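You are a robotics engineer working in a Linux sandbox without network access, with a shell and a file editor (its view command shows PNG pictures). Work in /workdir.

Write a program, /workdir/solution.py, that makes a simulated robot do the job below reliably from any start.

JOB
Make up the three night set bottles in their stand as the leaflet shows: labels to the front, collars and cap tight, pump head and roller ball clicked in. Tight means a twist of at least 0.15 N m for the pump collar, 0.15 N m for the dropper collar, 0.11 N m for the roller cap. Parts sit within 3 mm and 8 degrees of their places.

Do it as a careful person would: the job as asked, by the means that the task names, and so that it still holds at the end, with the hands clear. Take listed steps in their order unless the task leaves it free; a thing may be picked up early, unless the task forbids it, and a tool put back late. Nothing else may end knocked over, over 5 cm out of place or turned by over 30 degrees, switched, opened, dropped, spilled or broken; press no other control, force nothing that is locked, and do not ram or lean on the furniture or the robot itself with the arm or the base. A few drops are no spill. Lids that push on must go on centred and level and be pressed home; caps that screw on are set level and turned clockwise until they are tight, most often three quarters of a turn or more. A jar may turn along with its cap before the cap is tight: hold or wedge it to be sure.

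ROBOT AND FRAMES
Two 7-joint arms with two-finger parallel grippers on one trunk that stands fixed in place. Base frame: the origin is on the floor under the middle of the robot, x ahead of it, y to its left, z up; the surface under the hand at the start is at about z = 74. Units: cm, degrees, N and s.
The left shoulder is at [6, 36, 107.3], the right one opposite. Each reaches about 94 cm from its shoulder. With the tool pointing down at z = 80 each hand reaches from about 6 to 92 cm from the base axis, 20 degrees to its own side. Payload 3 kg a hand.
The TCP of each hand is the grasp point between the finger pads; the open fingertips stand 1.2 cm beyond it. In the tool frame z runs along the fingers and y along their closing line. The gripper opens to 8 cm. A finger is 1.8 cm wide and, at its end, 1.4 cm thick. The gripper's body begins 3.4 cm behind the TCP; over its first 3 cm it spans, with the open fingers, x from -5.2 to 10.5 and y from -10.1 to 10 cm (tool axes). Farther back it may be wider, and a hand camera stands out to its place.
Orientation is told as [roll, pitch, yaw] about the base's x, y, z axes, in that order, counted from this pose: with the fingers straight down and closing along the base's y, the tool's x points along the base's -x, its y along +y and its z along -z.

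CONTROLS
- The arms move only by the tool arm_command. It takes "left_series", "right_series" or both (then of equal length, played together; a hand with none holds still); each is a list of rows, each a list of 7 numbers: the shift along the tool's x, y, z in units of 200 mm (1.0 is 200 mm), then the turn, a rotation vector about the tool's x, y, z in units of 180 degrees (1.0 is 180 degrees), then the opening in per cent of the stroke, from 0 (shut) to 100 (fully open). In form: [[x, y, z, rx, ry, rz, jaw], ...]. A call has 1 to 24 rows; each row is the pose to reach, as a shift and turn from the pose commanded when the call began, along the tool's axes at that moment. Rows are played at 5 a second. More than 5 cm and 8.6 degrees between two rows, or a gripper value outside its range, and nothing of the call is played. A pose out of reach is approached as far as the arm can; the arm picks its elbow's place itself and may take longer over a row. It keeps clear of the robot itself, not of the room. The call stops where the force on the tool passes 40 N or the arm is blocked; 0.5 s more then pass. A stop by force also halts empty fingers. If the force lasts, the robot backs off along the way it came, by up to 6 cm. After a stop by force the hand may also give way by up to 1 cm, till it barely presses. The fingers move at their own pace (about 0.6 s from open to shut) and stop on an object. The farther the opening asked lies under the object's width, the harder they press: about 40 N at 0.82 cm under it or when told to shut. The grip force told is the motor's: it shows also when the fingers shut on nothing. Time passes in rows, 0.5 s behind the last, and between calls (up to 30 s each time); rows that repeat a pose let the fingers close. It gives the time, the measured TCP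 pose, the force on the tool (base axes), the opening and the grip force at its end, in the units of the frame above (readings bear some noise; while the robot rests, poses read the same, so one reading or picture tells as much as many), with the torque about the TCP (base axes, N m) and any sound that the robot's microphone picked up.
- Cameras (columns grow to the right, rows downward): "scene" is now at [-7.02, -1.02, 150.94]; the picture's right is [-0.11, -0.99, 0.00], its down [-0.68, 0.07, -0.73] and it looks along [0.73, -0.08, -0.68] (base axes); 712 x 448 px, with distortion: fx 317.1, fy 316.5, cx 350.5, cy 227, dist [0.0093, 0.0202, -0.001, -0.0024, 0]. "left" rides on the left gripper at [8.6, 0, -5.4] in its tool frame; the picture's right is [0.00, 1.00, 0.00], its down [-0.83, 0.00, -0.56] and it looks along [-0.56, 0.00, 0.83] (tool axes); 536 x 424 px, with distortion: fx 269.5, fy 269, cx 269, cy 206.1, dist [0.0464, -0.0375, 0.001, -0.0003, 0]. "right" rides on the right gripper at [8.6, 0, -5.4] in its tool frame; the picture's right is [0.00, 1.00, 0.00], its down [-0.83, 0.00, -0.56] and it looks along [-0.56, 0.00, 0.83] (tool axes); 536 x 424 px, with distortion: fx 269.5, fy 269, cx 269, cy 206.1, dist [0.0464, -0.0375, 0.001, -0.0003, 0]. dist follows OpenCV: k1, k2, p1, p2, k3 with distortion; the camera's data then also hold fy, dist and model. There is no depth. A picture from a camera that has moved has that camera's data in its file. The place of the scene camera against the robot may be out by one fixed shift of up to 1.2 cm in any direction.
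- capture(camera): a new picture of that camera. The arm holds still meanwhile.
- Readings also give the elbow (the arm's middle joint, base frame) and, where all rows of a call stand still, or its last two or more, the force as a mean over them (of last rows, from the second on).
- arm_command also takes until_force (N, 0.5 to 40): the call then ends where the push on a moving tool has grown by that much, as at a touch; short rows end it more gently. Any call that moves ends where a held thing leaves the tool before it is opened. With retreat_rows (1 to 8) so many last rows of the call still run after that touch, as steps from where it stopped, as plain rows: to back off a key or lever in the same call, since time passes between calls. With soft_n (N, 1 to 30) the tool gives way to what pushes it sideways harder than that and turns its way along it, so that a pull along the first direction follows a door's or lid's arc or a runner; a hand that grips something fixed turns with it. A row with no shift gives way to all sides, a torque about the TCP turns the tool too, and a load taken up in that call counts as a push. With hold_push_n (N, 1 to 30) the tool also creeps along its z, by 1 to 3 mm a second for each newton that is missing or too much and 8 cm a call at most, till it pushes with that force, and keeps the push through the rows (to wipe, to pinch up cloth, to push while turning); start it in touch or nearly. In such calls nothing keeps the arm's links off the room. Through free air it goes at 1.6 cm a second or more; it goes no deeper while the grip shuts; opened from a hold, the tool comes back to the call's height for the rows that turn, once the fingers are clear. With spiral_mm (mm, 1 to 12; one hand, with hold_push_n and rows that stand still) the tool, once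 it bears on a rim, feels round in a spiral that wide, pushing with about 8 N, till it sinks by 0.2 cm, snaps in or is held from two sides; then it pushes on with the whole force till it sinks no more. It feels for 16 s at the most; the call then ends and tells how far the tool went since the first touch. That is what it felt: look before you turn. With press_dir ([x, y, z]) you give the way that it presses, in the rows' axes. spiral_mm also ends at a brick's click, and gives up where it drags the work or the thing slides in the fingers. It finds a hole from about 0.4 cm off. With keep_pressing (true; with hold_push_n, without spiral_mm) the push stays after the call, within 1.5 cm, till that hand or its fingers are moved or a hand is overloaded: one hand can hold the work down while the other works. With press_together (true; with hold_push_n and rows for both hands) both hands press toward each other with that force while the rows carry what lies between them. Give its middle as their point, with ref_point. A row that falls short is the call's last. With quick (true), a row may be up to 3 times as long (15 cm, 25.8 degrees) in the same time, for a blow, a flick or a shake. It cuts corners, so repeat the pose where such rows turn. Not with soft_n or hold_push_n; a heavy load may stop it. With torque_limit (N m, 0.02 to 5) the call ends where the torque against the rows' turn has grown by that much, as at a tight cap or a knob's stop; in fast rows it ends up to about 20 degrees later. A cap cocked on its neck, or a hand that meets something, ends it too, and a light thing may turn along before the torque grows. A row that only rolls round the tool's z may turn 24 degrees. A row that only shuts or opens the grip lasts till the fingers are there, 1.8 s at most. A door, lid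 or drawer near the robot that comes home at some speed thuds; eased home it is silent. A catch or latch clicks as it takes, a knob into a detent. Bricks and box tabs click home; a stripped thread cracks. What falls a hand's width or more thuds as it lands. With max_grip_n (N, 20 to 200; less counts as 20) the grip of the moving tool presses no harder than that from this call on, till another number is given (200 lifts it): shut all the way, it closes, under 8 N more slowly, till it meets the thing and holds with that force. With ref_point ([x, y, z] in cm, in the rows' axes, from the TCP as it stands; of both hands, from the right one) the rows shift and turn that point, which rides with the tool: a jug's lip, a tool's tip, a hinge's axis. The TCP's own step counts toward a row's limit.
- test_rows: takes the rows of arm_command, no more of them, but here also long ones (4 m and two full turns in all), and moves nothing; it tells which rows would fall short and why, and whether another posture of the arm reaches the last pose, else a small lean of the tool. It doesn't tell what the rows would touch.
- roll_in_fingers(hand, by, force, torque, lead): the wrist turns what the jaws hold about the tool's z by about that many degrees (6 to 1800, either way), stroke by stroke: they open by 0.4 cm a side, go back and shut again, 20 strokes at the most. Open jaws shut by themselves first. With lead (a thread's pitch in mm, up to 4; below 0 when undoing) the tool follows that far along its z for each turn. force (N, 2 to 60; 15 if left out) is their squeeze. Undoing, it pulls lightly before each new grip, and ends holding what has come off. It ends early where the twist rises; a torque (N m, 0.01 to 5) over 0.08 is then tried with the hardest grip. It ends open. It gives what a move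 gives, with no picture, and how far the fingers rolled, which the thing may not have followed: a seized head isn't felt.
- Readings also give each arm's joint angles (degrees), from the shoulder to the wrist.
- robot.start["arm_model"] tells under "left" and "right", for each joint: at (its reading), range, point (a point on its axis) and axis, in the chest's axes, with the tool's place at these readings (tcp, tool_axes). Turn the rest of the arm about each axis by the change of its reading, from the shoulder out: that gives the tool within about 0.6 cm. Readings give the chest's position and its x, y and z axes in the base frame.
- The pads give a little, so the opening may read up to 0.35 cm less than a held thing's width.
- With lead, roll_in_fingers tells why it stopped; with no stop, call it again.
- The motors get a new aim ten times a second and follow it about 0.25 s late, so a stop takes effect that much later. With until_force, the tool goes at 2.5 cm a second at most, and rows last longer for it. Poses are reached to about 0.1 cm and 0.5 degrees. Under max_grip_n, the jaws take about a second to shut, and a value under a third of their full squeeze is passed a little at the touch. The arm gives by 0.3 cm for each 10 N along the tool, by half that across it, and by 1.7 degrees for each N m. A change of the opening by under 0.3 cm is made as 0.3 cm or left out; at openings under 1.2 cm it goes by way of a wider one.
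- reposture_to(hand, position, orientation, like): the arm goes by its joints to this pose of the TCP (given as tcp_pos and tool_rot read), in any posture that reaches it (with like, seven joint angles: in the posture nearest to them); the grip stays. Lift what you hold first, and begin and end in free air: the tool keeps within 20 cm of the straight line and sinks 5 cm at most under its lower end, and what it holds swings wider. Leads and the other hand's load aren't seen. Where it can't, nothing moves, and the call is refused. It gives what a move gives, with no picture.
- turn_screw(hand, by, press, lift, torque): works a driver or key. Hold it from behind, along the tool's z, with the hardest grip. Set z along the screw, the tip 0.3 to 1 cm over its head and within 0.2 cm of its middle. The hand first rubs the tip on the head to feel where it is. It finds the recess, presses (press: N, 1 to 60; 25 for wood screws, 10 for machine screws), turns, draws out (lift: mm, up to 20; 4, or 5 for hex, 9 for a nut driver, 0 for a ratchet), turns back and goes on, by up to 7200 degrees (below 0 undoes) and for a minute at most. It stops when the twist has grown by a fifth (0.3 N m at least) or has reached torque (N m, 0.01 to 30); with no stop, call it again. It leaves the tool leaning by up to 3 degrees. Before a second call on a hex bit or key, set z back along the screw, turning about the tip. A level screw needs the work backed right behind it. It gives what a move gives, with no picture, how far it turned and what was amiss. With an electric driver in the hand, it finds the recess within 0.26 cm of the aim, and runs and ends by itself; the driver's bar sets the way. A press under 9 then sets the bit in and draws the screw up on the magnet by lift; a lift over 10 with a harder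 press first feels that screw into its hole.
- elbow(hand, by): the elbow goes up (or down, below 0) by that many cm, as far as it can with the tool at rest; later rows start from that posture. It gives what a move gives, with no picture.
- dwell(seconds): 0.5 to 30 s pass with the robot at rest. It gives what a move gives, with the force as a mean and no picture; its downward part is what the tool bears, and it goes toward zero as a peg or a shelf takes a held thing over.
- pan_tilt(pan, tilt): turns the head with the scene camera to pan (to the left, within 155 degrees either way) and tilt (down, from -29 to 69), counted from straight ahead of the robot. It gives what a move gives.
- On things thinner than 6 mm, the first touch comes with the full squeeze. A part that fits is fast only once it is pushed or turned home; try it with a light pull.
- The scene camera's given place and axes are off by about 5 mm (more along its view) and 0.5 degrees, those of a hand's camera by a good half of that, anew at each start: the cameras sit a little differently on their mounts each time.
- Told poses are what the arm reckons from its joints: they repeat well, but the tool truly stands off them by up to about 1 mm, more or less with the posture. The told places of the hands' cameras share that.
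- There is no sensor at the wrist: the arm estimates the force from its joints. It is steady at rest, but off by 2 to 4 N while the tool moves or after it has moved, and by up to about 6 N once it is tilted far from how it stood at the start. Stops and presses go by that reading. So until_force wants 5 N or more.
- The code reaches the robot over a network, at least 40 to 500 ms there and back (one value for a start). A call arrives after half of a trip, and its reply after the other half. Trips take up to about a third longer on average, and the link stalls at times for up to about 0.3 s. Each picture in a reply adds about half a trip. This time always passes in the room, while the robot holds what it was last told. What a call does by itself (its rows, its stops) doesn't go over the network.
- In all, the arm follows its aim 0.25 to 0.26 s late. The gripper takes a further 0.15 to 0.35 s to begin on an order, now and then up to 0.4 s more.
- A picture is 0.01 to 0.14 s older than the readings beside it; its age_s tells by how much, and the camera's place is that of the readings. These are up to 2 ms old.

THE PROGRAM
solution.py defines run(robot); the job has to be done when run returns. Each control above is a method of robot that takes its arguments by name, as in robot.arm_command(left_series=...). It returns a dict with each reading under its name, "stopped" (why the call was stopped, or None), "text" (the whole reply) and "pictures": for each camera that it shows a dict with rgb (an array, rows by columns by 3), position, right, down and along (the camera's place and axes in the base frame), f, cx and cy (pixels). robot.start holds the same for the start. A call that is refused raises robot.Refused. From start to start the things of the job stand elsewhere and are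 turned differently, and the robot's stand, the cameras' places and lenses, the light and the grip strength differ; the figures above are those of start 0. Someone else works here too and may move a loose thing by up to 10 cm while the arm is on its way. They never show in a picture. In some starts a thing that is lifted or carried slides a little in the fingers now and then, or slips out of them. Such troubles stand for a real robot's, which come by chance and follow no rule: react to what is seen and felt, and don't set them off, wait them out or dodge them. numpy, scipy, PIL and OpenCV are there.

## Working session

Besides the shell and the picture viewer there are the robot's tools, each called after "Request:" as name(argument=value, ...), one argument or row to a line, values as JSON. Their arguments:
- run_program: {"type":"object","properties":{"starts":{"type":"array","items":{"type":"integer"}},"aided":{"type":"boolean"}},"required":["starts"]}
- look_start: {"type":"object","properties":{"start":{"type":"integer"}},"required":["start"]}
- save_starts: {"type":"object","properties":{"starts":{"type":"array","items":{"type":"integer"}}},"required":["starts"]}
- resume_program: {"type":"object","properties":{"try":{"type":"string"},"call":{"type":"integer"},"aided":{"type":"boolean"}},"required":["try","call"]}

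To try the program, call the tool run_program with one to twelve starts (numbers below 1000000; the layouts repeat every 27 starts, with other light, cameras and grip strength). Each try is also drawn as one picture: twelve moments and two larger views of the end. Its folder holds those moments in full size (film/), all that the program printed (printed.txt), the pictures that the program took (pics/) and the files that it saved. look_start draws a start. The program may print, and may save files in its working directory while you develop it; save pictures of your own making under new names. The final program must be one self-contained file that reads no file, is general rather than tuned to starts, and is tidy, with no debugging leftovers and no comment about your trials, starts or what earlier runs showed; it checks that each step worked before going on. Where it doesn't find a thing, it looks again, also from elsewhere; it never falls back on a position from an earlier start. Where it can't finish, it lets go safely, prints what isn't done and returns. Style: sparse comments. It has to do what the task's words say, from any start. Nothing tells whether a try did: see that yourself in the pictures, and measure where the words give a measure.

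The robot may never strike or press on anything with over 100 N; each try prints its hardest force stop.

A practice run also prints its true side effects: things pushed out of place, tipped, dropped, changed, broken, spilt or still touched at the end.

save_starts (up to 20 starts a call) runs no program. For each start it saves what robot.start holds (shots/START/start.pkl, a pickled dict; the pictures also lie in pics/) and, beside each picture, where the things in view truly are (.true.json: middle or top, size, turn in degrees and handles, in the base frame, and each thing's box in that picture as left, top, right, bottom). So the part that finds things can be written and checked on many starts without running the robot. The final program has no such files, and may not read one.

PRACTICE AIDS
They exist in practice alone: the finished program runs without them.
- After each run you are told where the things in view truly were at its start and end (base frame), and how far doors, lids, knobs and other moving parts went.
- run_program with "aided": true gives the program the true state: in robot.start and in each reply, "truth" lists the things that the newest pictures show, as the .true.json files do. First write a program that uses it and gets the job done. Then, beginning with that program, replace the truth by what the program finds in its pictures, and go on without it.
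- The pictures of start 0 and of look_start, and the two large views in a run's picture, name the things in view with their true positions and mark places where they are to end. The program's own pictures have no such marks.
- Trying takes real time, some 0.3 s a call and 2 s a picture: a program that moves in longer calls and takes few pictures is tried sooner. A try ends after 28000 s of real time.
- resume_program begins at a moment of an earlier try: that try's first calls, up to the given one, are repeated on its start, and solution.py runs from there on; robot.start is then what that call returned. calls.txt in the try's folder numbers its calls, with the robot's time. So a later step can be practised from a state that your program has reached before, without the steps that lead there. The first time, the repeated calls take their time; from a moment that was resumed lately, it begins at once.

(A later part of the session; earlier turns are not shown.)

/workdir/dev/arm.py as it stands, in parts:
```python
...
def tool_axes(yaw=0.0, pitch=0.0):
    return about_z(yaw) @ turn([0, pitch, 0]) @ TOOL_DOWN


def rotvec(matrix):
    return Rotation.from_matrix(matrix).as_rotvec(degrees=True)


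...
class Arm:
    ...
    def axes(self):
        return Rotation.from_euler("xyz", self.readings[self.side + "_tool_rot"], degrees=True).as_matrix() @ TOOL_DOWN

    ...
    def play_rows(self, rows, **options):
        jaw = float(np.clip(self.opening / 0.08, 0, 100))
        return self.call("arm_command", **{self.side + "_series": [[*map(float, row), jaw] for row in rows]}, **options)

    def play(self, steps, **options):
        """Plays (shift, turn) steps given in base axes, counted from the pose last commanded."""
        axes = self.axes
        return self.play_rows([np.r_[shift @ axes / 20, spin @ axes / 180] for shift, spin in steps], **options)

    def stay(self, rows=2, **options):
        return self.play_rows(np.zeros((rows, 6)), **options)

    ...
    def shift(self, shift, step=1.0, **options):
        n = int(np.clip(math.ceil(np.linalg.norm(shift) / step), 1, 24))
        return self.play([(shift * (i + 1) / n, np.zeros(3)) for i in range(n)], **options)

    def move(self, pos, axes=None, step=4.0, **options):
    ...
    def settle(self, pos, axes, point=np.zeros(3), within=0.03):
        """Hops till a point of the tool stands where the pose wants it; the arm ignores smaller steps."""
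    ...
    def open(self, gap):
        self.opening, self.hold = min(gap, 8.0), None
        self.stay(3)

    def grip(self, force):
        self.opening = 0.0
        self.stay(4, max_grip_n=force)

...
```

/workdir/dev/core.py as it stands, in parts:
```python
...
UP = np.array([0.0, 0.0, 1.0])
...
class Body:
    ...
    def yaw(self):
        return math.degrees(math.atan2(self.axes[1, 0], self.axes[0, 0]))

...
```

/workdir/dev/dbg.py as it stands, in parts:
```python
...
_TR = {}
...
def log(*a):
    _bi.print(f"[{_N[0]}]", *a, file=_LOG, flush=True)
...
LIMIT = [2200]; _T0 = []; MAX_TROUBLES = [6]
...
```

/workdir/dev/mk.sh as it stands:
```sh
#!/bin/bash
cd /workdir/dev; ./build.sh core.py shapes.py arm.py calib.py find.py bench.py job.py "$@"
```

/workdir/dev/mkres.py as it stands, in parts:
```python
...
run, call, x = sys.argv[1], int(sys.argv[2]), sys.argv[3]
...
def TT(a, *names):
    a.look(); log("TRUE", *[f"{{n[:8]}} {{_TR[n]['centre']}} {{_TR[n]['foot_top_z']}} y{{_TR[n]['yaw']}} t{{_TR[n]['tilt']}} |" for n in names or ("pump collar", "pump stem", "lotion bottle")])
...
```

```bash
cd /workdir/runs/062_start3; grep -av "^\[[0-9]*\]   " log.txt | cut -c1-230 | head -60; grep -a "stopped" log.txt | cut -c1-250
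```

```text
[14] TRUE pump col [73.3, 10.6, 85.3] [84.4, 86.3] y-105.0 t1 | pump ste [73.3, 10.7, 83.1] [77.9, 88.3] y-77.0 t1 | lotion b [73.3, 10.6, 79.8] [74.8, 84.8] y-5.0 t0 |
[14] [[-0.14 -0.    0.99]
 [ 0.   -1.   -0.  ]
 [ 0.99  0.    0.14]]
[17] TRUE pump col [73.3, 10.6, 85.3] [84.4, 86.3] y-105.0 t1 | pump ste [73.3, 10.7, 83.1] [77.9, 88.3] y-77.0 t1 | lotion b [73.3, 10.6, 79.8] [74.8, 84.8] y-5.0 t0 |
[19] TRUE pump col [73.3, 10.6, 85.3] [84.4, 86.3] y-105.0 t1 | pump ste [73.3, 10.7, 83.1] [77.9, 88.3] y-77.0 t1 | lotion b [73.3, 10.6, 79.8] [74.8, 84.8] y-5.0 t0 |
[22] TRUE pump col [73.3, 10.7, 85.4] [84.4, 86.3] y-105.0 t1 | pump ste [73.3, 10.8, 83.1] [77.9, 88.3] y-77.0 t1 | lotion b [73.3, 10.6, 79.8] [74.8, 84.8] y-5.0 t0 |
[31] LOAD -160.0 L [6.3, 5.9, 24.9] R [-4.9, -5.5, 23.3] [72.86, 10.69, 84.9] base 1.4 -2.6
[32] TRUE pump col [73.3, 10.7, 85.3] [84.4, 86.2] y-105.0 t0 | pump ste [73.3, 10.8, 83.0] [77.8, 88.2] y-77.0 t0 | lotion b [73.3, 10.7, 79.8] [74.8, 84.8] y-6.0 t0 |
[36] LOAD -159.8 L [5.5, 9.1, 34.0] R [-5.9, -8.1, 27.8] [72.87, 10.69, 84.52] base 1.4 -2.6
[37] TRUE pump col [73.3, 10.7, 85.3] [84.4, 86.2] y-105.0 t1 | pump ste [73.3, 10.7, 83.0] [77.8, 88.2] y-77.0 t1 | lotion b [73.3, 10.6, 79.8] [74.8, 84.8] y-5.0 t0 |
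[41] SLOW -162.9 L [3.0, 11.8, 34.0] R [-5.4, -10.5, 32.3] [72.88, 10.69, 84.28] base 1.4 -2.6
[42] TRUE pump col [73.3, 10.7, 85.2] [84.3, 86.1] y-107.0 t1 | pump ste [73.3, 10.8, 82.9] [77.7, 88.1] y-80.0 t1 | lotion b [73.3, 10.6, 79.8] [74.8, 84.8] y-5.0 t0 |
[45] SLOW -166.5 L [3.8, 12.9, 35.5] R [-5.7, -10.7, 33.4] [72.87, 10.69, 84.28] base 1.4 -2.6
[46] TRUE pump col [73.3, 10.7, 85.2] [84.3, 86.1] y-107.0 t1 | pump ste [73.3, 10.8, 82.9] [77.7, 88.1] y-81.0 t1 | lotion b [73.3, 10.6, 79.8] [74.8, 84.8] y-5.0 t0 |
[48] SLOW -169.8 L [5.3, 10.1, 34.4] R [-6.0, -10.5, 33.8] [72.86, 10.7, 84.27] base 1.4 -2.6
[49] TRUE pump col [73.3, 10.7, 85.2] [84.3, 86.1] y-107.0 t1 | pump ste [73.3, 10.8, 82.9] [77.7, 88.1] y-81.0 t1 | lotion b [73.3, 10.6, 79.8] [74.7, 84.8] y-5.0 t0 |
[51] SLOW -173.4 L [4.7, 7.6, 32.1] R [-6.1, -10.4, 33.9] [72.86, 10.71, 84.27] base 1.4 -2.6
[52] TRUE pump col [73.3, 10.7, 85.2] [84.3, 86.1] y-107.0 t1 | pump ste [73.3, 10.8, 82.9] [77.7, 88.1] y-82.0 t1 | lotion b [73.3, 10.6, 79.8] [74.7, 84.8] y-5.0 t0 |
[55] SLOW -177.0 L [-3.2, -0.9, 6.3] R [0.3, -4.2, 2.6] [72.95, 10.7, 84.36] base 1.4 -2.6
[56] TRUE pump col [73.4, 10.7, 85.3] [84.3, 86.2] y-107.0 t1 | pump ste [73.4, 10.8, 83.0] [77.8, 88.2] y-83.0 t1 | lotion b [73.4, 10.7, 79.8] [74.8, 84.8] y-5.0 t1 |
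[69] SLOW -180.4 L [2.8, 2.2, 32.6] R [3.8, -2.4, 34.2] [72.76, 10.7, 84.27] base 1.4 -2.6
[70] TRUE pump col [73.2, 10.7, 85.2] [84.3, 86.1] y-107.0 t0 | pump ste [73.2, 10.8, 83.0] [77.8, 88.2] y-83.0 t0 | lotion b [73.2, 10.6, 79.8] [74.7, 84.8] y-5.0 t0 |
[72] SLOW -183.8 L [0.8, 3.2, 32.7] R [4.3, -2.0, 34.0] [72.76, 10.7, 84.27] base 1.4 -2.6
[73] TRUE pump col [73.2, 10.7, 85.2] [84.3, 86.1] y-107.0 t0 | pump ste [73.2, 10.8, 83.0] [77.8, 88.2] y-83.0 t0 | lotion b [73.2, 10.7, 79.8] [74.7, 84.8] y-5.0 t0 |
[75] SLOW -187.2 L [0.6, 2.8, 35.3] R [4.3, -2.2, 34.1] [72.76, 10.7, 84.27] base 1.4 -2.6
[76] TRUE pump col [73.2, 10.7, 85.2] [84.3, 86.1] y-107.0 t0 | pump ste [73.2, 10.8, 83.0] [77.8, 88.2] y-84.0 t0 | lotion b [73.2, 10.6, 79.8] [74.7, 84.8] y-5.0 t0 |
[78] SLOW -190.7 L [-0.3, 1.4, 33.3] R [4.2, -2.2, 34.0] [72.76, 10.7, 84.27] base 1.4 -2.6
[79] TRUE pump col [73.2, 10.7, 85.2] [84.3, 86.1] y-107.0 t0 | pump ste [73.2, 10.8, 83.0] [77.8, 88.2] y-84.0 t0 | lotion b [73.2, 10.6, 79.8] [74.7, 84.8] y-5.0 t0 |
[81] SLOW -194.0 L [-0.3, 2.7, 33.5] R [4.4, -2.5, 34.2] [72.76, 10.7, 84.27] base 1.4 -2.6
[82] TRUE pump col [73.2, 10.7, 85.2] [84.3, 86.1] y-108.0 t0 | pump ste [73.2, 10.8, 83.0] [77.8, 88.2] y-84.0 t0 | lotion b [73.2, 10.6, 79.8] [74.7, 84.8] y-5.0 t0 |
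[84] SLOW -197.6 L [-0.1, 4.4, 34.6] R [4.8, -2.5, 34.1] [72.77, 10.7, 84.27] base 1.4 -2.6
[85] TRUE pump col [73.2, 10.7, 85.2] [84.3, 86.1] y-108.0 t0 | pump ste [73.2, 10.8, 83.0] [77.8, 88.2] y-85.0 t0 | lotion b [73.2, 10.6, 79.8] [74.7, 84.8] y-5.0 t0 |
[87] SLOW -201.1 L [-1.7, 2.0, 34.6] R [5.2, -2.5, 34.2] [72.77, 10.7, 84.27] base 1.4 -2.6
[88] TRUE pump col [73.2, 10.7, 85.2] [84.3, 86.1] y-108.0 t0 | pump ste [73.2, 10.8, 83.0] [77.8, 88.2] y-85.0 t0 | lotion b [73.2, 10.6, 79.8] [74.7, 84.8] y-5.0 t0 |
[106] FREE
[107] TRUE pump col [73.3, 10.7, 85.4] [84.5, 86.3] y-107.0 t0 | pump ste [73.3, 10.8, 83.1] [77.9, 88.3] y-84.0 t0 | lotion b [73.3, 10.7, 79.8] [74.8, 84.8] y-5.0 t0 |
[107] END 
  stand [72.7, 4.3, 75.4] y-95.0 t0 
  lotion bottle [73.3, 10.7, 79.8] y-5.0 t0 
  serum bottle [72.7, 4.3, 78.8] y-96.0 t0 
  eye gel bottle [72.2, -1.7, 78.4] y-94.0 t0 
  pump stem [73.3, 10.8, 83.1] y-84.0 t0 
  pipette [79.5, -31.5, 79.2] y-84.0 t0 
  pump collar [73.3, 10.7, 85.4] y-107.0 t0 
  pump head [69.2, 27.8, 75.3] y-20.0 t0 
  dropper collar [70.6, -18.9, 75.3] y-84.0 t0 
  roller ball [72.6, -32.3, 75.7] y-84.0 t0 
  roller cap [75.2, -24.5, 76.0] y-84.0 t0 
  left tray [73.0, 31.5, 78.2] y-90.0 t0 
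  night set leaflet [105.0, 15.0, 87.3] y-88.0 t0 
  right tray [75.0, -22.5, 77.3] y-84.0 t0
[8]   362s l arm_9 {'until_force': 6} p[73.41 10.7  87.5 ] r[0.1, 0.2, -160.3] F[-1.2, -0.3, 2.2] Tz-0.07 g1.43/0.9 stopped in row 9 (left hand): the force on the tool changed by as much as was asked; the commanded pose now lies on the row's line, as
[54]   415s l arm_3  p[73.5  10.75 87.37] r[-0.3, -0.1, -177.0] F[-3.6, -0.8, 5.5] Tz0.09 g1.05/32.1 stops so far: 1, the hardest at 42 N stopped in row 2 (right hand): the force on the tool passed its limit at 42 N (the readings are from after the s
```

```bash
cd /workdir/runs; for r in 039_start3 040_start3; do echo == $r; cut -c1-200 $r/log.txt | grep -a "TRUE pump col\|RESULT" | head -50; tail -32 $r/solution.py | cut -c1-220; done
```

```text
== 039_start3


    a = L
    C = np.array([73.42, 10.57, 86.2]); D = np.array([-.17, .05, -1]); Y = 75
    a.opening = 0
    def TT():
        a.look(); log("TRUE", *[f"{n[:8]} {_TR[n]['centre']} {_TR[n]['foot_top_z']} y{_TR[n]['yaw']} t{_TR[n]['tilt']} |" for n in ("pump collar", "pump stem", "lotion bottle")])
    def regrip():
        a.open(4.4); a.move(C + UP * .3, tool_axes(Y), 1); a.settle(C, tool_axes(Y), within=.06); a.grip(60)
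    def check(tag):
        a.move([*C[:2], a.pos[2] + .6], tool_axes(a.yaw), .3); a.look()
        up = _TR["lotion bottle"]["foot_top_z"][0] > 74.95
        log("RESULT", tag, "ENGAGED" if up else "free", _TR["pump stem"]["foot_top_z"], _TR["pump collar"]["foot_top_z"])
        a.shift([0, 0, -.6], .3)
        return up
    a.opening = 8
    mouth = np.array([73.42, 10.57, 84.82])
    held = pick(a, "pump collar", 1.6, 0, 3.2, 60)
    held = hover(a, held, mouth, world(a, held).yaw + 75 - a.yaw, np.zeros(3))
    def TT():
        a.look(); log("TRUE", a.pos, a.force, *[f"{n[:8]} {_TR[n]['centre']} {_TR[n]['foot_top_z']} y{_TR[n]['yaw']} t{_TR[n]['tilt']} |" for n in ("pump collar", "lotion bottle")])
    TT()
    for i in range(9):
        a.shift([0, 0, -.12]); TT()
    a.shift([0, 0, .6]); TT()
    a.shift([0, 0, .6]); TT()
    a.shift([0, 0, -1.2], .2); TT()
    for i in range(6):
        a.play([(np.zeros(3), UP * -2 * k) for k in range(1, 6)]); TT()
    a.shift([0, 0, .6]); TT()
    a.shift([0, 0, -.6]); TT()
    a.open(4.4); TT()
== 040_start3
        down(a, held, goal, **k)
        return held

    def roll(a, name, by, torque, n=3):
        for i in range(n):
            r = a.call("roll_in_fingers", hand=a.side, by=by, force=15, torque=torque, lead=3); a.opening = a.gap; a.look(); T(name)
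            if "stopped:" in r["text"]: break


    a = L
    C = np.array([73.42, 10.57, 86.2]); D = np.array([-.17, .05, -1]); Y = 75
    a.opening = 0
    def TT():
        a.look(); log("TRUE", *[f"{n[:8]} {_TR[n]['centre']} {_TR[n]['foot_top_z']} y{_TR[n]['yaw']} t{_TR[n]['tilt']} |" for n in ("pump collar", "pump stem", "lotion bottle")])
    def regrip():
        a.open(4.4); a.move(C + UP * .3, tool_axes(Y), 1); a.settle(C, tool_axes(Y), within=.06); a.grip(60)
    def check(tag):
        a.move([*C[:2], a.pos[2] + .6], tool_axes(a.yaw), .3); a.look()
        up = _TR["lotion bottle"]["foot_top_z"][0] > 74.95
        log("RESULT", tag, "ENGAGED" if up else "free", _TR["pump stem"]["foot_top_z"], _TR["pump collar"]["foot_top_z"])
        a.shift([0, 0, -.6], .3)
        return up
    def TT(tag):
        a.look(); log("TRUE", tag, a.pos, a.force, *[f"{n[:8]} {_TR[n]['centre']} {_TR[n]['foot_top_z']} y{_TR[n]['yaw']} t{_TR[n]['tilt']} |" for n in ("pump collar", "lotion bottle")])
    a.grip(60)
    z = 86.26
    for i in range(14):
        a.shift([0, 0, z - a.pos[2]], .15); TT("low")
        a.shift([0, 0, .5], .25); a.look()
        if _TR["lotion bottle"]["foot_top_z"][0] > 74.9: TT("CAUGHT"); break
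        z -= .02
    a.shift([0, 0, -.5]); TT("end")
```

```bash
cd /workdir/runs; for r in 039_start3 040_start3; do echo == $r; cut -c1-220 $r/log.txt | grep -a "TRUE" | head -40; done
```

```text
== 039_start3
[21] TRUE [73.41 10.53 86.74] [-2.1  0.2  2. ] pump col [73.4, 10.5, 85.9] [85.0, 86.9] y-22.0 t0 | lotion b [73.4, 10.6, 79.8] [74.8, 84.8] y-95.0 t0 |
[23] TRUE [73.41 10.54 86.62] [-1.1 -1.2  2.1] pump col [73.4, 10.5, 85.8] [84.9, 86.7] y-22.0 t0 | lotion b [73.4, 10.6, 79.8] [74.8, 84.8] y-95.0 t0 |
[25] TRUE [73.41 10.54 86.48] [-1.2 -0.2  2.4] pump col [73.4, 10.5, 85.7] [84.8, 86.6] y-22.0 t0 | lotion b [73.4, 10.6, 79.8] [74.8, 84.8] y-95.0 t0 |
[27] TRUE [73.4  10.54 86.38] [-1.4 -0.1  2.9] pump col [73.4, 10.5, 85.6] [84.7, 86.5] y-22.0 t0 | lotion b [73.4, 10.6, 79.8] [74.8, 84.8] y-95.0 t0 |
[29] TRUE [73.39 10.52 86.25] [ 0.4 -0.2  2.7] pump col [73.4, 10.5, 85.5] [84.6, 86.4] y-22.0 t0 | lotion b [73.4, 10.6, 79.8] [74.8, 84.8] y-95.0 t0 |
[31] TRUE [73.41 10.55 86.13] [-0.8 -0.5  3.1] pump col [73.4, 10.5, 85.3] [84.4, 86.3] y-22.0 t0 | lotion b [73.4, 10.6, 79.8] [74.8, 84.8] y-95.0 t0 |
[33] TRUE [73.39 10.55 86.01] [-0.3  0.2  3. ] pump col [73.4, 10.5, 85.2] [84.3, 86.1] y-22.0 t0 | lotion b [73.4, 10.5, 79.8] [74.8, 84.8] y-94.0 t0 |
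[35] TRUE [73.39 10.56 86.  ] [-0.4  0.   4.6] pump col [73.4, 10.5, 85.2] [84.3, 86.1] y-22.0 t0 | lotion b [73.4, 10.5, 79.8] [74.8, 84.8] y-94.0 t0 |
[37] TRUE [73.39 10.56 86.  ] [-0.4  0.2  6.4] pump col [73.4, 10.5, 85.2] [84.3, 86.1] y-22.0 t0 | lotion b [73.4, 10.5, 79.8] [74.8, 84.8] y-94.0 t0 |
[39] TRUE [73.41 10.56 85.99] [-1.5  0.8  9.9] pump col [73.4, 10.5, 85.2] [84.3, 86.1] y-22.0 t0 | lotion b [73.4, 10.5, 79.8] [74.8, 84.8] y-94.0 t0 |
[41] TRUE [73.38 10.55 86.19] [-0.1  0.9  0.2] pump col [73.4, 10.5, 85.4] [84.5, 86.3] y-22.0 t0 | lotion b [73.4, 10.5, 80.0] [75.0, 85.0] y-94.0 t0 |
[43] TRUE [73.37 10.59 86.76] [ 0.9 -0.4  1.3] pump col [73.4, 10.5, 86.0] [85.1, 86.9] y-22.0 t0 | lotion b [73.4, 10.5, 80.6] [75.6, 85.6] y-94.0 t0 |
[45] TRUE [73.43 10.55 86.  ] [-3.   1.2  8.2] pump col [73.4, 10.5, 85.2] [84.3, 86.1] y-22.0 t0 | lotion b [73.4, 10.5, 79.8] [74.8, 84.8] y-94.0 t0 |
[47] TRUE [73.47 10.55 85.99] [-2.4  0.   8.2] pump col [73.5, 10.5, 85.2] [84.3, 86.1] y-33.0 t0 | lotion b [73.4, 10.5, 79.8] [74.8, 84.8] y-95.0 t0 |
[49] TRUE [73.45 10.56 85.98] [-0.8  0.3  8.8] pump col [73.4, 10.5, 85.2] [84.3, 86.1] y-42.0 t0 | lotion b [73.4, 10.5, 79.8] [74.8, 84.8] y-95.0 t0 |
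[51] TRUE [73.44 10.56 85.97] [-0.8 -0.4  5.6] pump col [73.4, 10.5, 85.2] [84.3, 86.1] y-52.0 t0 | lotion b [73.4, 10.5, 79.8] [74.8, 84.8] y-95.0 t0 |
[53] TRUE [73.47 10.54 85.96] [-2.9  0.1  6.9] pump col [73.5, 10.5, 85.2] [84.3, 86.1] y-63.0 t0 | lotion b [73.4, 10.5, 79.8] [74.8, 84.8] y-95.0 t0 |
[55] TRUE [73.43 10.55 85.95] [-2.1 -1.4  6.4] pump col [73.4, 10.5, 85.2] [84.3, 86.1] y-73.0 t0 | lotion b [73.4, 10.5, 79.8] [74.8, 84.8] y-95.0 t0 |
[57] TRUE [73.45 10.57 85.94] [-1.3 -0.4  5.1] pump col [73.4, 10.5, 85.2] [84.3, 86.1] y-82.0 t0 | lotion b [73.4, 10.5, 79.8] [74.8, 84.8] y-95.0 t0 |
[59] TRUE [73.4  10.58 86.24] [-0.6 -1.4 -0.8] pump col [73.4, 10.6, 85.5] [84.6, 86.4] y-83.0 t0 | lotion b [73.4, 10.6, 80.1] [75.1, 85.1] y-95.0 t0 |
[61] TRUE [73.43 10.56 85.95] [-0.8 -0.6  6.4] pump col [73.4, 10.6, 85.2] [84.3, 86.1] y-83.0 t0 | lotion b [73.4, 10.6, 79.8] [74.8, 84.8] y-95.0 t0 |
[63] TRUE [73.43 10.57 85.96] [ 0.6 -1.   1.2] pump col [73.4, 10.6, 85.2] [84.3, 86.1] y-83.0 t0 | lotion b [73.4, 10.6, 79.8] [74.8, 84.8] y-95.0 t0 |
== 040_start3
[3] TRUE low [73.35 10.59 86.29] [-0.2 -0.1  1.2] pump col [73.4, 10.6, 85.5] [84.6, 86.4] y-15.0 t0 | lotion b [73.4, 10.6, 79.8] [74.8, 84.8] y-95.0 t0 |
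[7] TRUE low [73.36 10.59 86.23] [ 0.8 -0.9  1.3] pump col [73.4, 10.6, 85.5] [84.6, 86.4] y-15.0 t0 | lotion b [73.4, 10.6, 79.8] [74.8, 84.8] y-95.0 t0 |
[11] TRUE low [73.45 10.57 86.18] [0.1 1.1 1.1] pump col [73.5, 10.5, 85.4] [84.5, 86.3] y-15.0 t0 | lotion b [73.4, 10.5, 79.8] [74.8, 84.8] y-94.0 t0 |
[15] TRUE low [73.36 10.55 86.2 ] [ 0.5 -0.6  1. ] pump col [73.4, 10.5, 85.4] [84.5, 86.3] y-15.0 t0 | lotion b [73.4, 10.5, 79.8] [74.8, 84.8] y-94.0 t0 |
[19] TRUE low [73.43 10.56 86.22] [ 0.1 -1.1  0.4] pump col [73.4, 10.5, 85.4] [84.5, 86.4] y-15.0 t0 | lotion b [73.4, 10.5, 79.8] [74.8, 84.8] y-94.0 t0 |
[23] TRUE low [73.43 10.53 86.19] [0.1 0.3 3. ] pump col [73.4, 10.5, 85.4] [84.5, 86.3] y-15.0 t0 | lotion b [73.4, 10.5, 79.8] [74.8, 84.8] y-94.0 t0 |
[27] TRUE low [73.44 10.52 86.14] [-1.9  0.6  1.7] pump col [73.4, 10.5, 85.4] [84.4, 86.3] y-15.0 t0 | lotion b [73.4, 10.5, 79.8] [74.8, 84.8] y-94.0 t0 |
[31] TRUE low [73.43 10.61 86.19] [-1.4  0.9  2.5] pump col [73.4, 10.5, 85.4] [84.5, 86.3] y-15.0 t0 | lotion b [73.4, 10.5, 79.8] [74.8, 84.8] y-94.0 t0 |
[35] TRUE low [73.43 10.52 86.12] [-0.7  0.5  3.2] pump col [73.4, 10.5, 85.4] [84.5, 86.3] y-15.0 t0 | lotion b [73.4, 10.5, 79.8] [74.8, 84.8] y-94.0 t0 |
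[39] TRUE low [73.43 10.55 86.14] [-1.2  1.   3.2] pump col [73.4, 10.5, 85.4] [84.5, 86.3] y-15.0 t0 | lotion b [73.4, 10.5, 79.8] [74.8, 84.8] y-94.0 t0 |
[43] TRUE low [73.42 10.53 86.09] [-2.1  0.5  1.2] pump col [73.4, 10.5, 85.3] [84.4, 86.2] y-15.0 t0 | lotion b [73.4, 10.5, 79.8] [74.8, 84.8] y-94.0 t0 |
[47] TRUE low [73.42 10.56 86.02] [-1.9 -0.9  1.9] pump col [73.4, 10.5, 85.2] [84.3, 86.2] y-15.0 t0 | lotion b [73.4, 10.6, 79.8] [74.8, 84.8] y-94.0 t0 |
[50] TRUE CAUGHT [73.39 10.58 86.45] [ 1.4 -0.7 -1.2] pump col [73.4, 10.5, 85.7] [84.8, 86.6] y-15.0 t0 | lotion b [73.4, 10.6, 80.3] [75.3, 85.3] y-94.0 t0 |
[52] TRUE end [73.39 10.56 86.03] [-1.2 -0.8  2.1] pump col [73.4, 10.5, 85.3] [84.4, 86.2] y-15.0 t0 | lotion b [73.4, 10.5, 79.8] [74.8, 84.9] y-94.0 t0 |
```

```bash
cd /workdir/dev
cat > x5.py <<'EOF'
def hold_at(a, pos, axes, force, tol=.1):
    for _ in range(8):
        miss = np.r_[(pos - a.pos)[:2], (a.force[2] - force) / 20]
        spin = rotvec(axes @ a.axes.T)
        if np.linalg.norm(miss[:2]) < .1 and abs(miss[2]) < tol and np.linalg.norm(spin) < .9: break
        miss[2] = np.clip(miss[2], -.8, .9)
        if a.play([(miss * k / 3, spin * k / 3) for k in (1, 2, 3)])["stopped"]: break

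def experiment(job):
    LIMIT[0] = 700
    a, b = job.arms
    C = np.array([73.33, 10.77, 85.4])
    a.opening = 1.8; a.move(C + UP * 12, tool_axes(0))
    A = tool_axes(-95); a.move(C + UP * 8, A)
    H = tool_axes(-5, -88)
    b.opening = 1.9
    G = np.r_[C[:2] + (-.4, 0), 87.15]; BACK = np.array([-5., .44, 0])
    b.call("reposture_to", hand="right", position=list(C + (-20, -3, 8)), orientation=[0, -85, 0])
    b.play([((G + 1.5 * BACK + UP * .8 - b.pos) * k / 12, rotvec(H @ b.axes.T) * k / 12) for k in range(1, 13)], until_force=10); TT(b)
    def both(tag): r = a.stay(2); log(tag, "L", r["left_ft_force"], r["left_tcp_pos"], "R", r["right_ft_force"], r["right_tcp_pos"]); TT(b)
    def turn_stem(by):
        P = np.r_[C[:2], 88.0]; a.opening = 1.9
        a.move(P + UP * 2, A, 1); a.settle(P, A, within=.05); a.grip(30); a.play_rows([(0, 0, 0, 0, 0, by / 180)] * 2); a.open(1.9); a.shift(UP * 3)
    for i in range(6):
        turn_stem(5)
        b.move(G + UP * .6, H, .6, until_force=8); b.settle(G + UP * .5, H, within=.06)
        a.opening = 0; P = np.r_[C[:2], 89.5]
        a.move(P + UP * .8, A, 1); a.settle(P + UP * .5, A, within=.06); fa, fb = a.force[2], b.force[2]; log("BASE", fa, fb)
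        b.shift(-UP, .1, until_force=6); a.shift(-UP, .1, until_force=6); both("TOUCH")
        for f in (22, 35):
            hold_at(b, G, H, f); hold_at(a, P, A, f)
        a.call("dwell", seconds=2); both("LOAD")
        hold_at(a, P, A, fa, .2); hold_at(b, G, H, fb + 2, .2); a.call("dwell", seconds=2); both("FREE")
        done = _TR["pump collar"]["centre"][2] < 85.31 and _TR["pump stem"]["centre"][2] < 83.05
        if not done:
            for f in (22, 34):
                hold_at(b, G, H, f); hold_at(a, P, A, f)
            r = a.shift(np.array([-.17, .05, -1]) * 1.5, .5); log("SHOVE", r["stopped"]); a.call("dwell", seconds=2); both("FREE2")
            done = _TR["pump collar"]["centre"][2] < 85.31 and _TR["pump stem"]["centre"][2] < 83.05
        a.move(P + UP * 2, A, 1); b.move(G + UP * .6, H, .5); b.move(G + UP * .6 + 1.5 * BACK, H, 1); both("CLEAR")
        if done and _TR["pump stem"]["centre"][2] < 83.05: log("CAUGHT"); break
EOF
python3 mkres.py 052_start3 213 x5.py
```

```text
['lotion bottle', 'serum bottle', 'eye gel bottle', 'pump stem'] pump collar
```

Request:
resume_program(
  try="052_start3",
  call=213,
  aided=true,
)

```text
start 3: the program ran to its end; ended at 365 s after 6 calls; force stops 0; side effects: none; picture: runs/063_start3/film.png
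truly, at the start (base frame, cm): bottle stand middle [72.9, 4.2, 75.4], turned -94.0 degrees; lotion bottle middle [76.0, 34.5, 79.4], turned -76.0 degrees; serum bottle middle [77.2, -14.7, 78.4], turned -104.0 degrees; eye gel bottle middle [76.0, 24.0, 78.0], turned -102.0 degrees; pump stem middle [76.5, 41.0, 79.8], turned -90.0 degrees; dropper pipette middle [79.5, -31.5, 79.2], turned -84.0 degrees; pump collar middle [69.0, 37.0, 75.3], turned -90.0 degrees; pump head middle [69.2, 27.8, 75.3], turned -20.0 degrees; dropper collar middle [70.6, -18.9, 75.3], turned -84.0 degrees; roller ball middle [72.6, -32.3, 75.7], turned -84.0 degrees; roller cap middle [75.2, -24.5, 76.0], turned -84.0 degrees; left serum tray middle [73.0, 31.5, 78.2], turned -90.0 degrees; right serum tray middle [75.0, -22.5, 77.3], turned -84.0 degrees
truly, at the end (base frame, cm): bottle stand middle [72.7, 4.3, 75.4], turned -95.0 degrees; lotion bottle middle [73.3, 10.7, 79.8], turned -5.0 degrees; serum bottle middle [72.7, 4.3, 78.8], turned -96.0 degrees; eye gel bottle middle [72.2, -1.6, 78.4], turned -94.0 degrees; pump stem middle [73.3, 10.8, 83.1], turned -74.0 degrees; pump collar middle [73.5, 10.8, 85.4], turned -100.0 degrees; pump head middle [69.2, 27.8, 75.3], turned -20.0 degrees; left serum tray middle [73.0, 31.5, 78.2], turned -90.0 degrees; night set leaflet middle [105.0, 15.0, 87.3], turned -88.0 degrees; right serum tray middle [75.0, -22.5, 77.3], turned -84.0 degrees
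CRASH Trouble("the left arm doesn't get to its place")
```

```bash
cd /workdir/runs/063_start3; grep -av "^\[[0-9]*\]   " log.txt | grep -av "^  " | sed 's/pump //g; s/(the readings.*//' | cut -c1-200 | head -80
```

```text
[5] TRUE col [73.5, 10.8, 85.4] [84.3, 86.6] y-100.0 t7 | ste [73.3, 10.8, 83.1] [77.8, 88.4] y-74.0 t4 | lotion b [73.3, 10.7, 79.8] [74.8, 84.8] y-5.0 t0 |
[6] Traceback (most recent call last):
<run_path>.Trouble: the left arm doesn't get to its place

[6] END 
```

```bash
cd /workdir; ls dev; cat dev/x5.py; cat dev/mkres.py; cat dev/mk.sh
```

```text
arm.py
bench.py
build.sh
calib.py
core.py
data.py
dbg.py
dims.pkl
exp1.py
exp2.py
exp3.py
exp4.py
exp5.py
exp6.py
exp7.py
exp8.py
find.py
fitdims.py
fl.sh
head5.py
head6.py
job.py
lib0.py
lv.py
mk.sh
mkres.py
mont.py
mounts.pkl
obs.py
obs2.py
obs3.py
off.py
old
res.py
shapes.py
shp.py
sl.sh
t1.py
t10.py
t11.py
t12.py
t13.py
t14.py
t15.py
t16.py
t17.py
t18.py
t19.py
t2.py
t3.py
t4.py
t5.py
t6.py
t7.py
t8.py
t9.py
tr.py
x1.py
x2.py
x3.py
x4.py
x5.py
def hold_at(a, pos, axes, force, tol=.1):
    for _ in range(8):
        miss = np.r_[(pos - a.pos)[:2], (a.force[2] - force) / 20]
        spin = rotvec(axes @ a.axes.T)
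        if np.linalg.norm(miss[:2]) < .1 and abs(miss[2]) < tol and np.linalg.norm(spin) < .9: break
        miss[2] = np.clip(miss[2], -.8, .9)
        if a.play([(miss * k / 3, spin * k / 3) for k in (1, 2, 3)])["stopped"]: break

def experiment(job):
    LIMIT[0] = 700
    a, b = job.arms
    C = np.array([73.33, 10.77, 85.4])
    a.opening = 1.8; a.move(C + UP * 12, tool_axes(0))
    A = tool_axes(-95); a.move(C + UP * 8, A)
    H = tool_axes(-5, -88)
    b.opening = 1.9
    G = np.r_[C[:2] + (-.4, 0), 87.15]; BACK = np.array([-5., .44, 0])
    b.call("reposture_to", hand="right", position=list(C + (-20, -3, 8)), orientation=[0, -85, 0])
    b.play([((G + 1.5 * BACK + UP * .8 - b.pos) * k / 12, rotvec(H @ b.axes.T) * k / 12) for k in range(1, 13)], until_force=10); TT(b)
    def both(tag): r = a.stay(2); log(tag, "L", r["left_ft_force"], r["left_tcp_pos"], "R", r["right_ft_force"], r["right_tcp_pos"]); TT(b)
    def turn_stem(by):
        P = np.r_[C[:2], 88.0]; a.opening = 1.9
        a.move(P + UP * 2, A, 1); a.settle(P, A, within=.05); a.grip(30); a.play_rows([(0, 0, 0, 0, 0, by / 180)] * 2); a.open(1.9); a.shift(UP * 3)
    for i in range(6):
        turn_stem(5)
        b.move(G + UP * .6, H, .6, until_force=8); b.settle(G + UP * .5, H, within=.06)
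        a.opening = 0; P = np.r_[C[:2], 89.5]
        a.move(P + UP * .8, A, 1); a.settle(P + UP * .5, A, within=.06); fa, fb = a.force[2], b.force[2]; log("BASE", fa, fb)
        b.shift(-UP, .1, until_force=6); a.shift(-UP, .1, until_force=6); both("TOUCH")
        for f in (22, 35):
            hold_at(b, G, H, f); hold_at(a, P, A, f)
        a.call("dwell", seconds=2); both("LOAD")
        hold_at(a, P, A, fa, .2); hold_at(b, G, H, fb + 2, .2); a.call("dwell", seconds=2); both("FREE")
        done = _TR["pump collar"]["centre"][2] < 85.31 and _TR["pump stem"]["centre"][2] < 83.05
        if not done:
            for f in (22, 34):
                hold_at(b, G, H, f); hold_at(a, P, A, f)
            r = a.shift(np.array([-.17, .05, -1]) * 1.5, .5); log("SHOVE", r["stopped"]); a.call("dwell", seconds=2); both("FREE2")
            done = _TR["pump collar"]["centre"][2] < 85.31 and _TR["pump stem"]["centre"][2] < 83.05
        a.move(P + UP * 2, A, 1); b.move(G + UP * .6, H, .5); b.move(G + UP * .6 + 1.5 * BACK, H, 1); both("CLEAR")
        if done and _TR["pump stem"]["centre"][2] < 83.05: log("CAUGHT"); break
"""mkres.py RUN CALL X.py : solution.py that resumes with the job's state as of the last capture before CALL and runs X.py's experiment(job)"""
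import sys, glob, pickle, subprocess, numpy as np
run, call, x = sys.argv[1], int(sys.argv[2]), sys.argv[3]
caps = [f for f in sorted(glob.glob(f"/workdir/runs/{run}/v*.pkl")) if int(f[-8:-4]) <= call]
arms = {}
for f in caps[::-1]:
    p, r, side, mount, eye = pickle.load(open(f, "rb"))
    if f == caps[-1]: state = r["state"]
    if side not in arms and f != caps[0]: arms[side] = (list(map(float, mount)), list(map(float, eye)), float(r["state"]["level"]))
    if len(arms) == 2: break
start = pickle.load(open(f"/workdir/shots/{int(run.split('start')[1]) % 27}/start.pkl", "rb"))
tol = lambda v: np.asarray(v).tolist()
model = {s: {k: tol(v) for k, v in m.items()} for s, m in start["arm_model"].items() if s in ("left", "right")}
things = {n: (tol(p), tol(a)) for n, (p, a) in state["things"].items()}
hold = state["hold"] and (state["hold"][0], tol(state["hold"][1]), tol(state["hold"][2]))
open("/workdir/dev/res.py", "w").write(f'''
_ARMS = {arms!r}
_MODEL = {model!r}
_THINGS = {things!r}
def _run(robot):
    class P:
        start = dict(robot.start, arm_model=_MODEL, pictures={{s: dict(position=np.zeros(3)) for s in ("left", "right")}})
        def __getattr__(self, k): return getattr(robot, k)
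    job = Job(P())
    for a in job.arms:
        m, e, a.level = _ARMS[a.side]; a.mount, a.eye_in_tool = np.array(m), np.array(e)
        a.opening = 0.0 if a.readings[a.side + "_grasp_force"] > 5 else a.gap
    job.things = {{n: Body(SHAPES[n.split()[-1] if n in TRAYS else n], p, x) for n, (p, x) in _THINGS.items()}}
    job.mounted = {state["mounted"]!r}
    job.scores = {{n: 0.4 for n in job.things}}
    job.old_hold = {hold!r}
    experiment(job)
def TT(a, *names):
    a.look(); log("TRUE", *[f"{{n[:8]}} {{_TR[n]['centre']}} {{_TR[n]['foot_top_z']}} y{{_TR[n]['yaw']}} t{{_TR[n]['tilt']}} |" for n in names or ("pump collar", "pump stem", "lotion bottle")])
''')
subprocess.run(["/workdir/dev/mk.sh", "dbg.py", "res.py", x])
print(state["mounted"], hold and hold[0])
#!/bin/bash
cd /workdir/dev; ./build.sh core.py shapes.py arm.py calib.py find.py bench.py job.py "$@"
```

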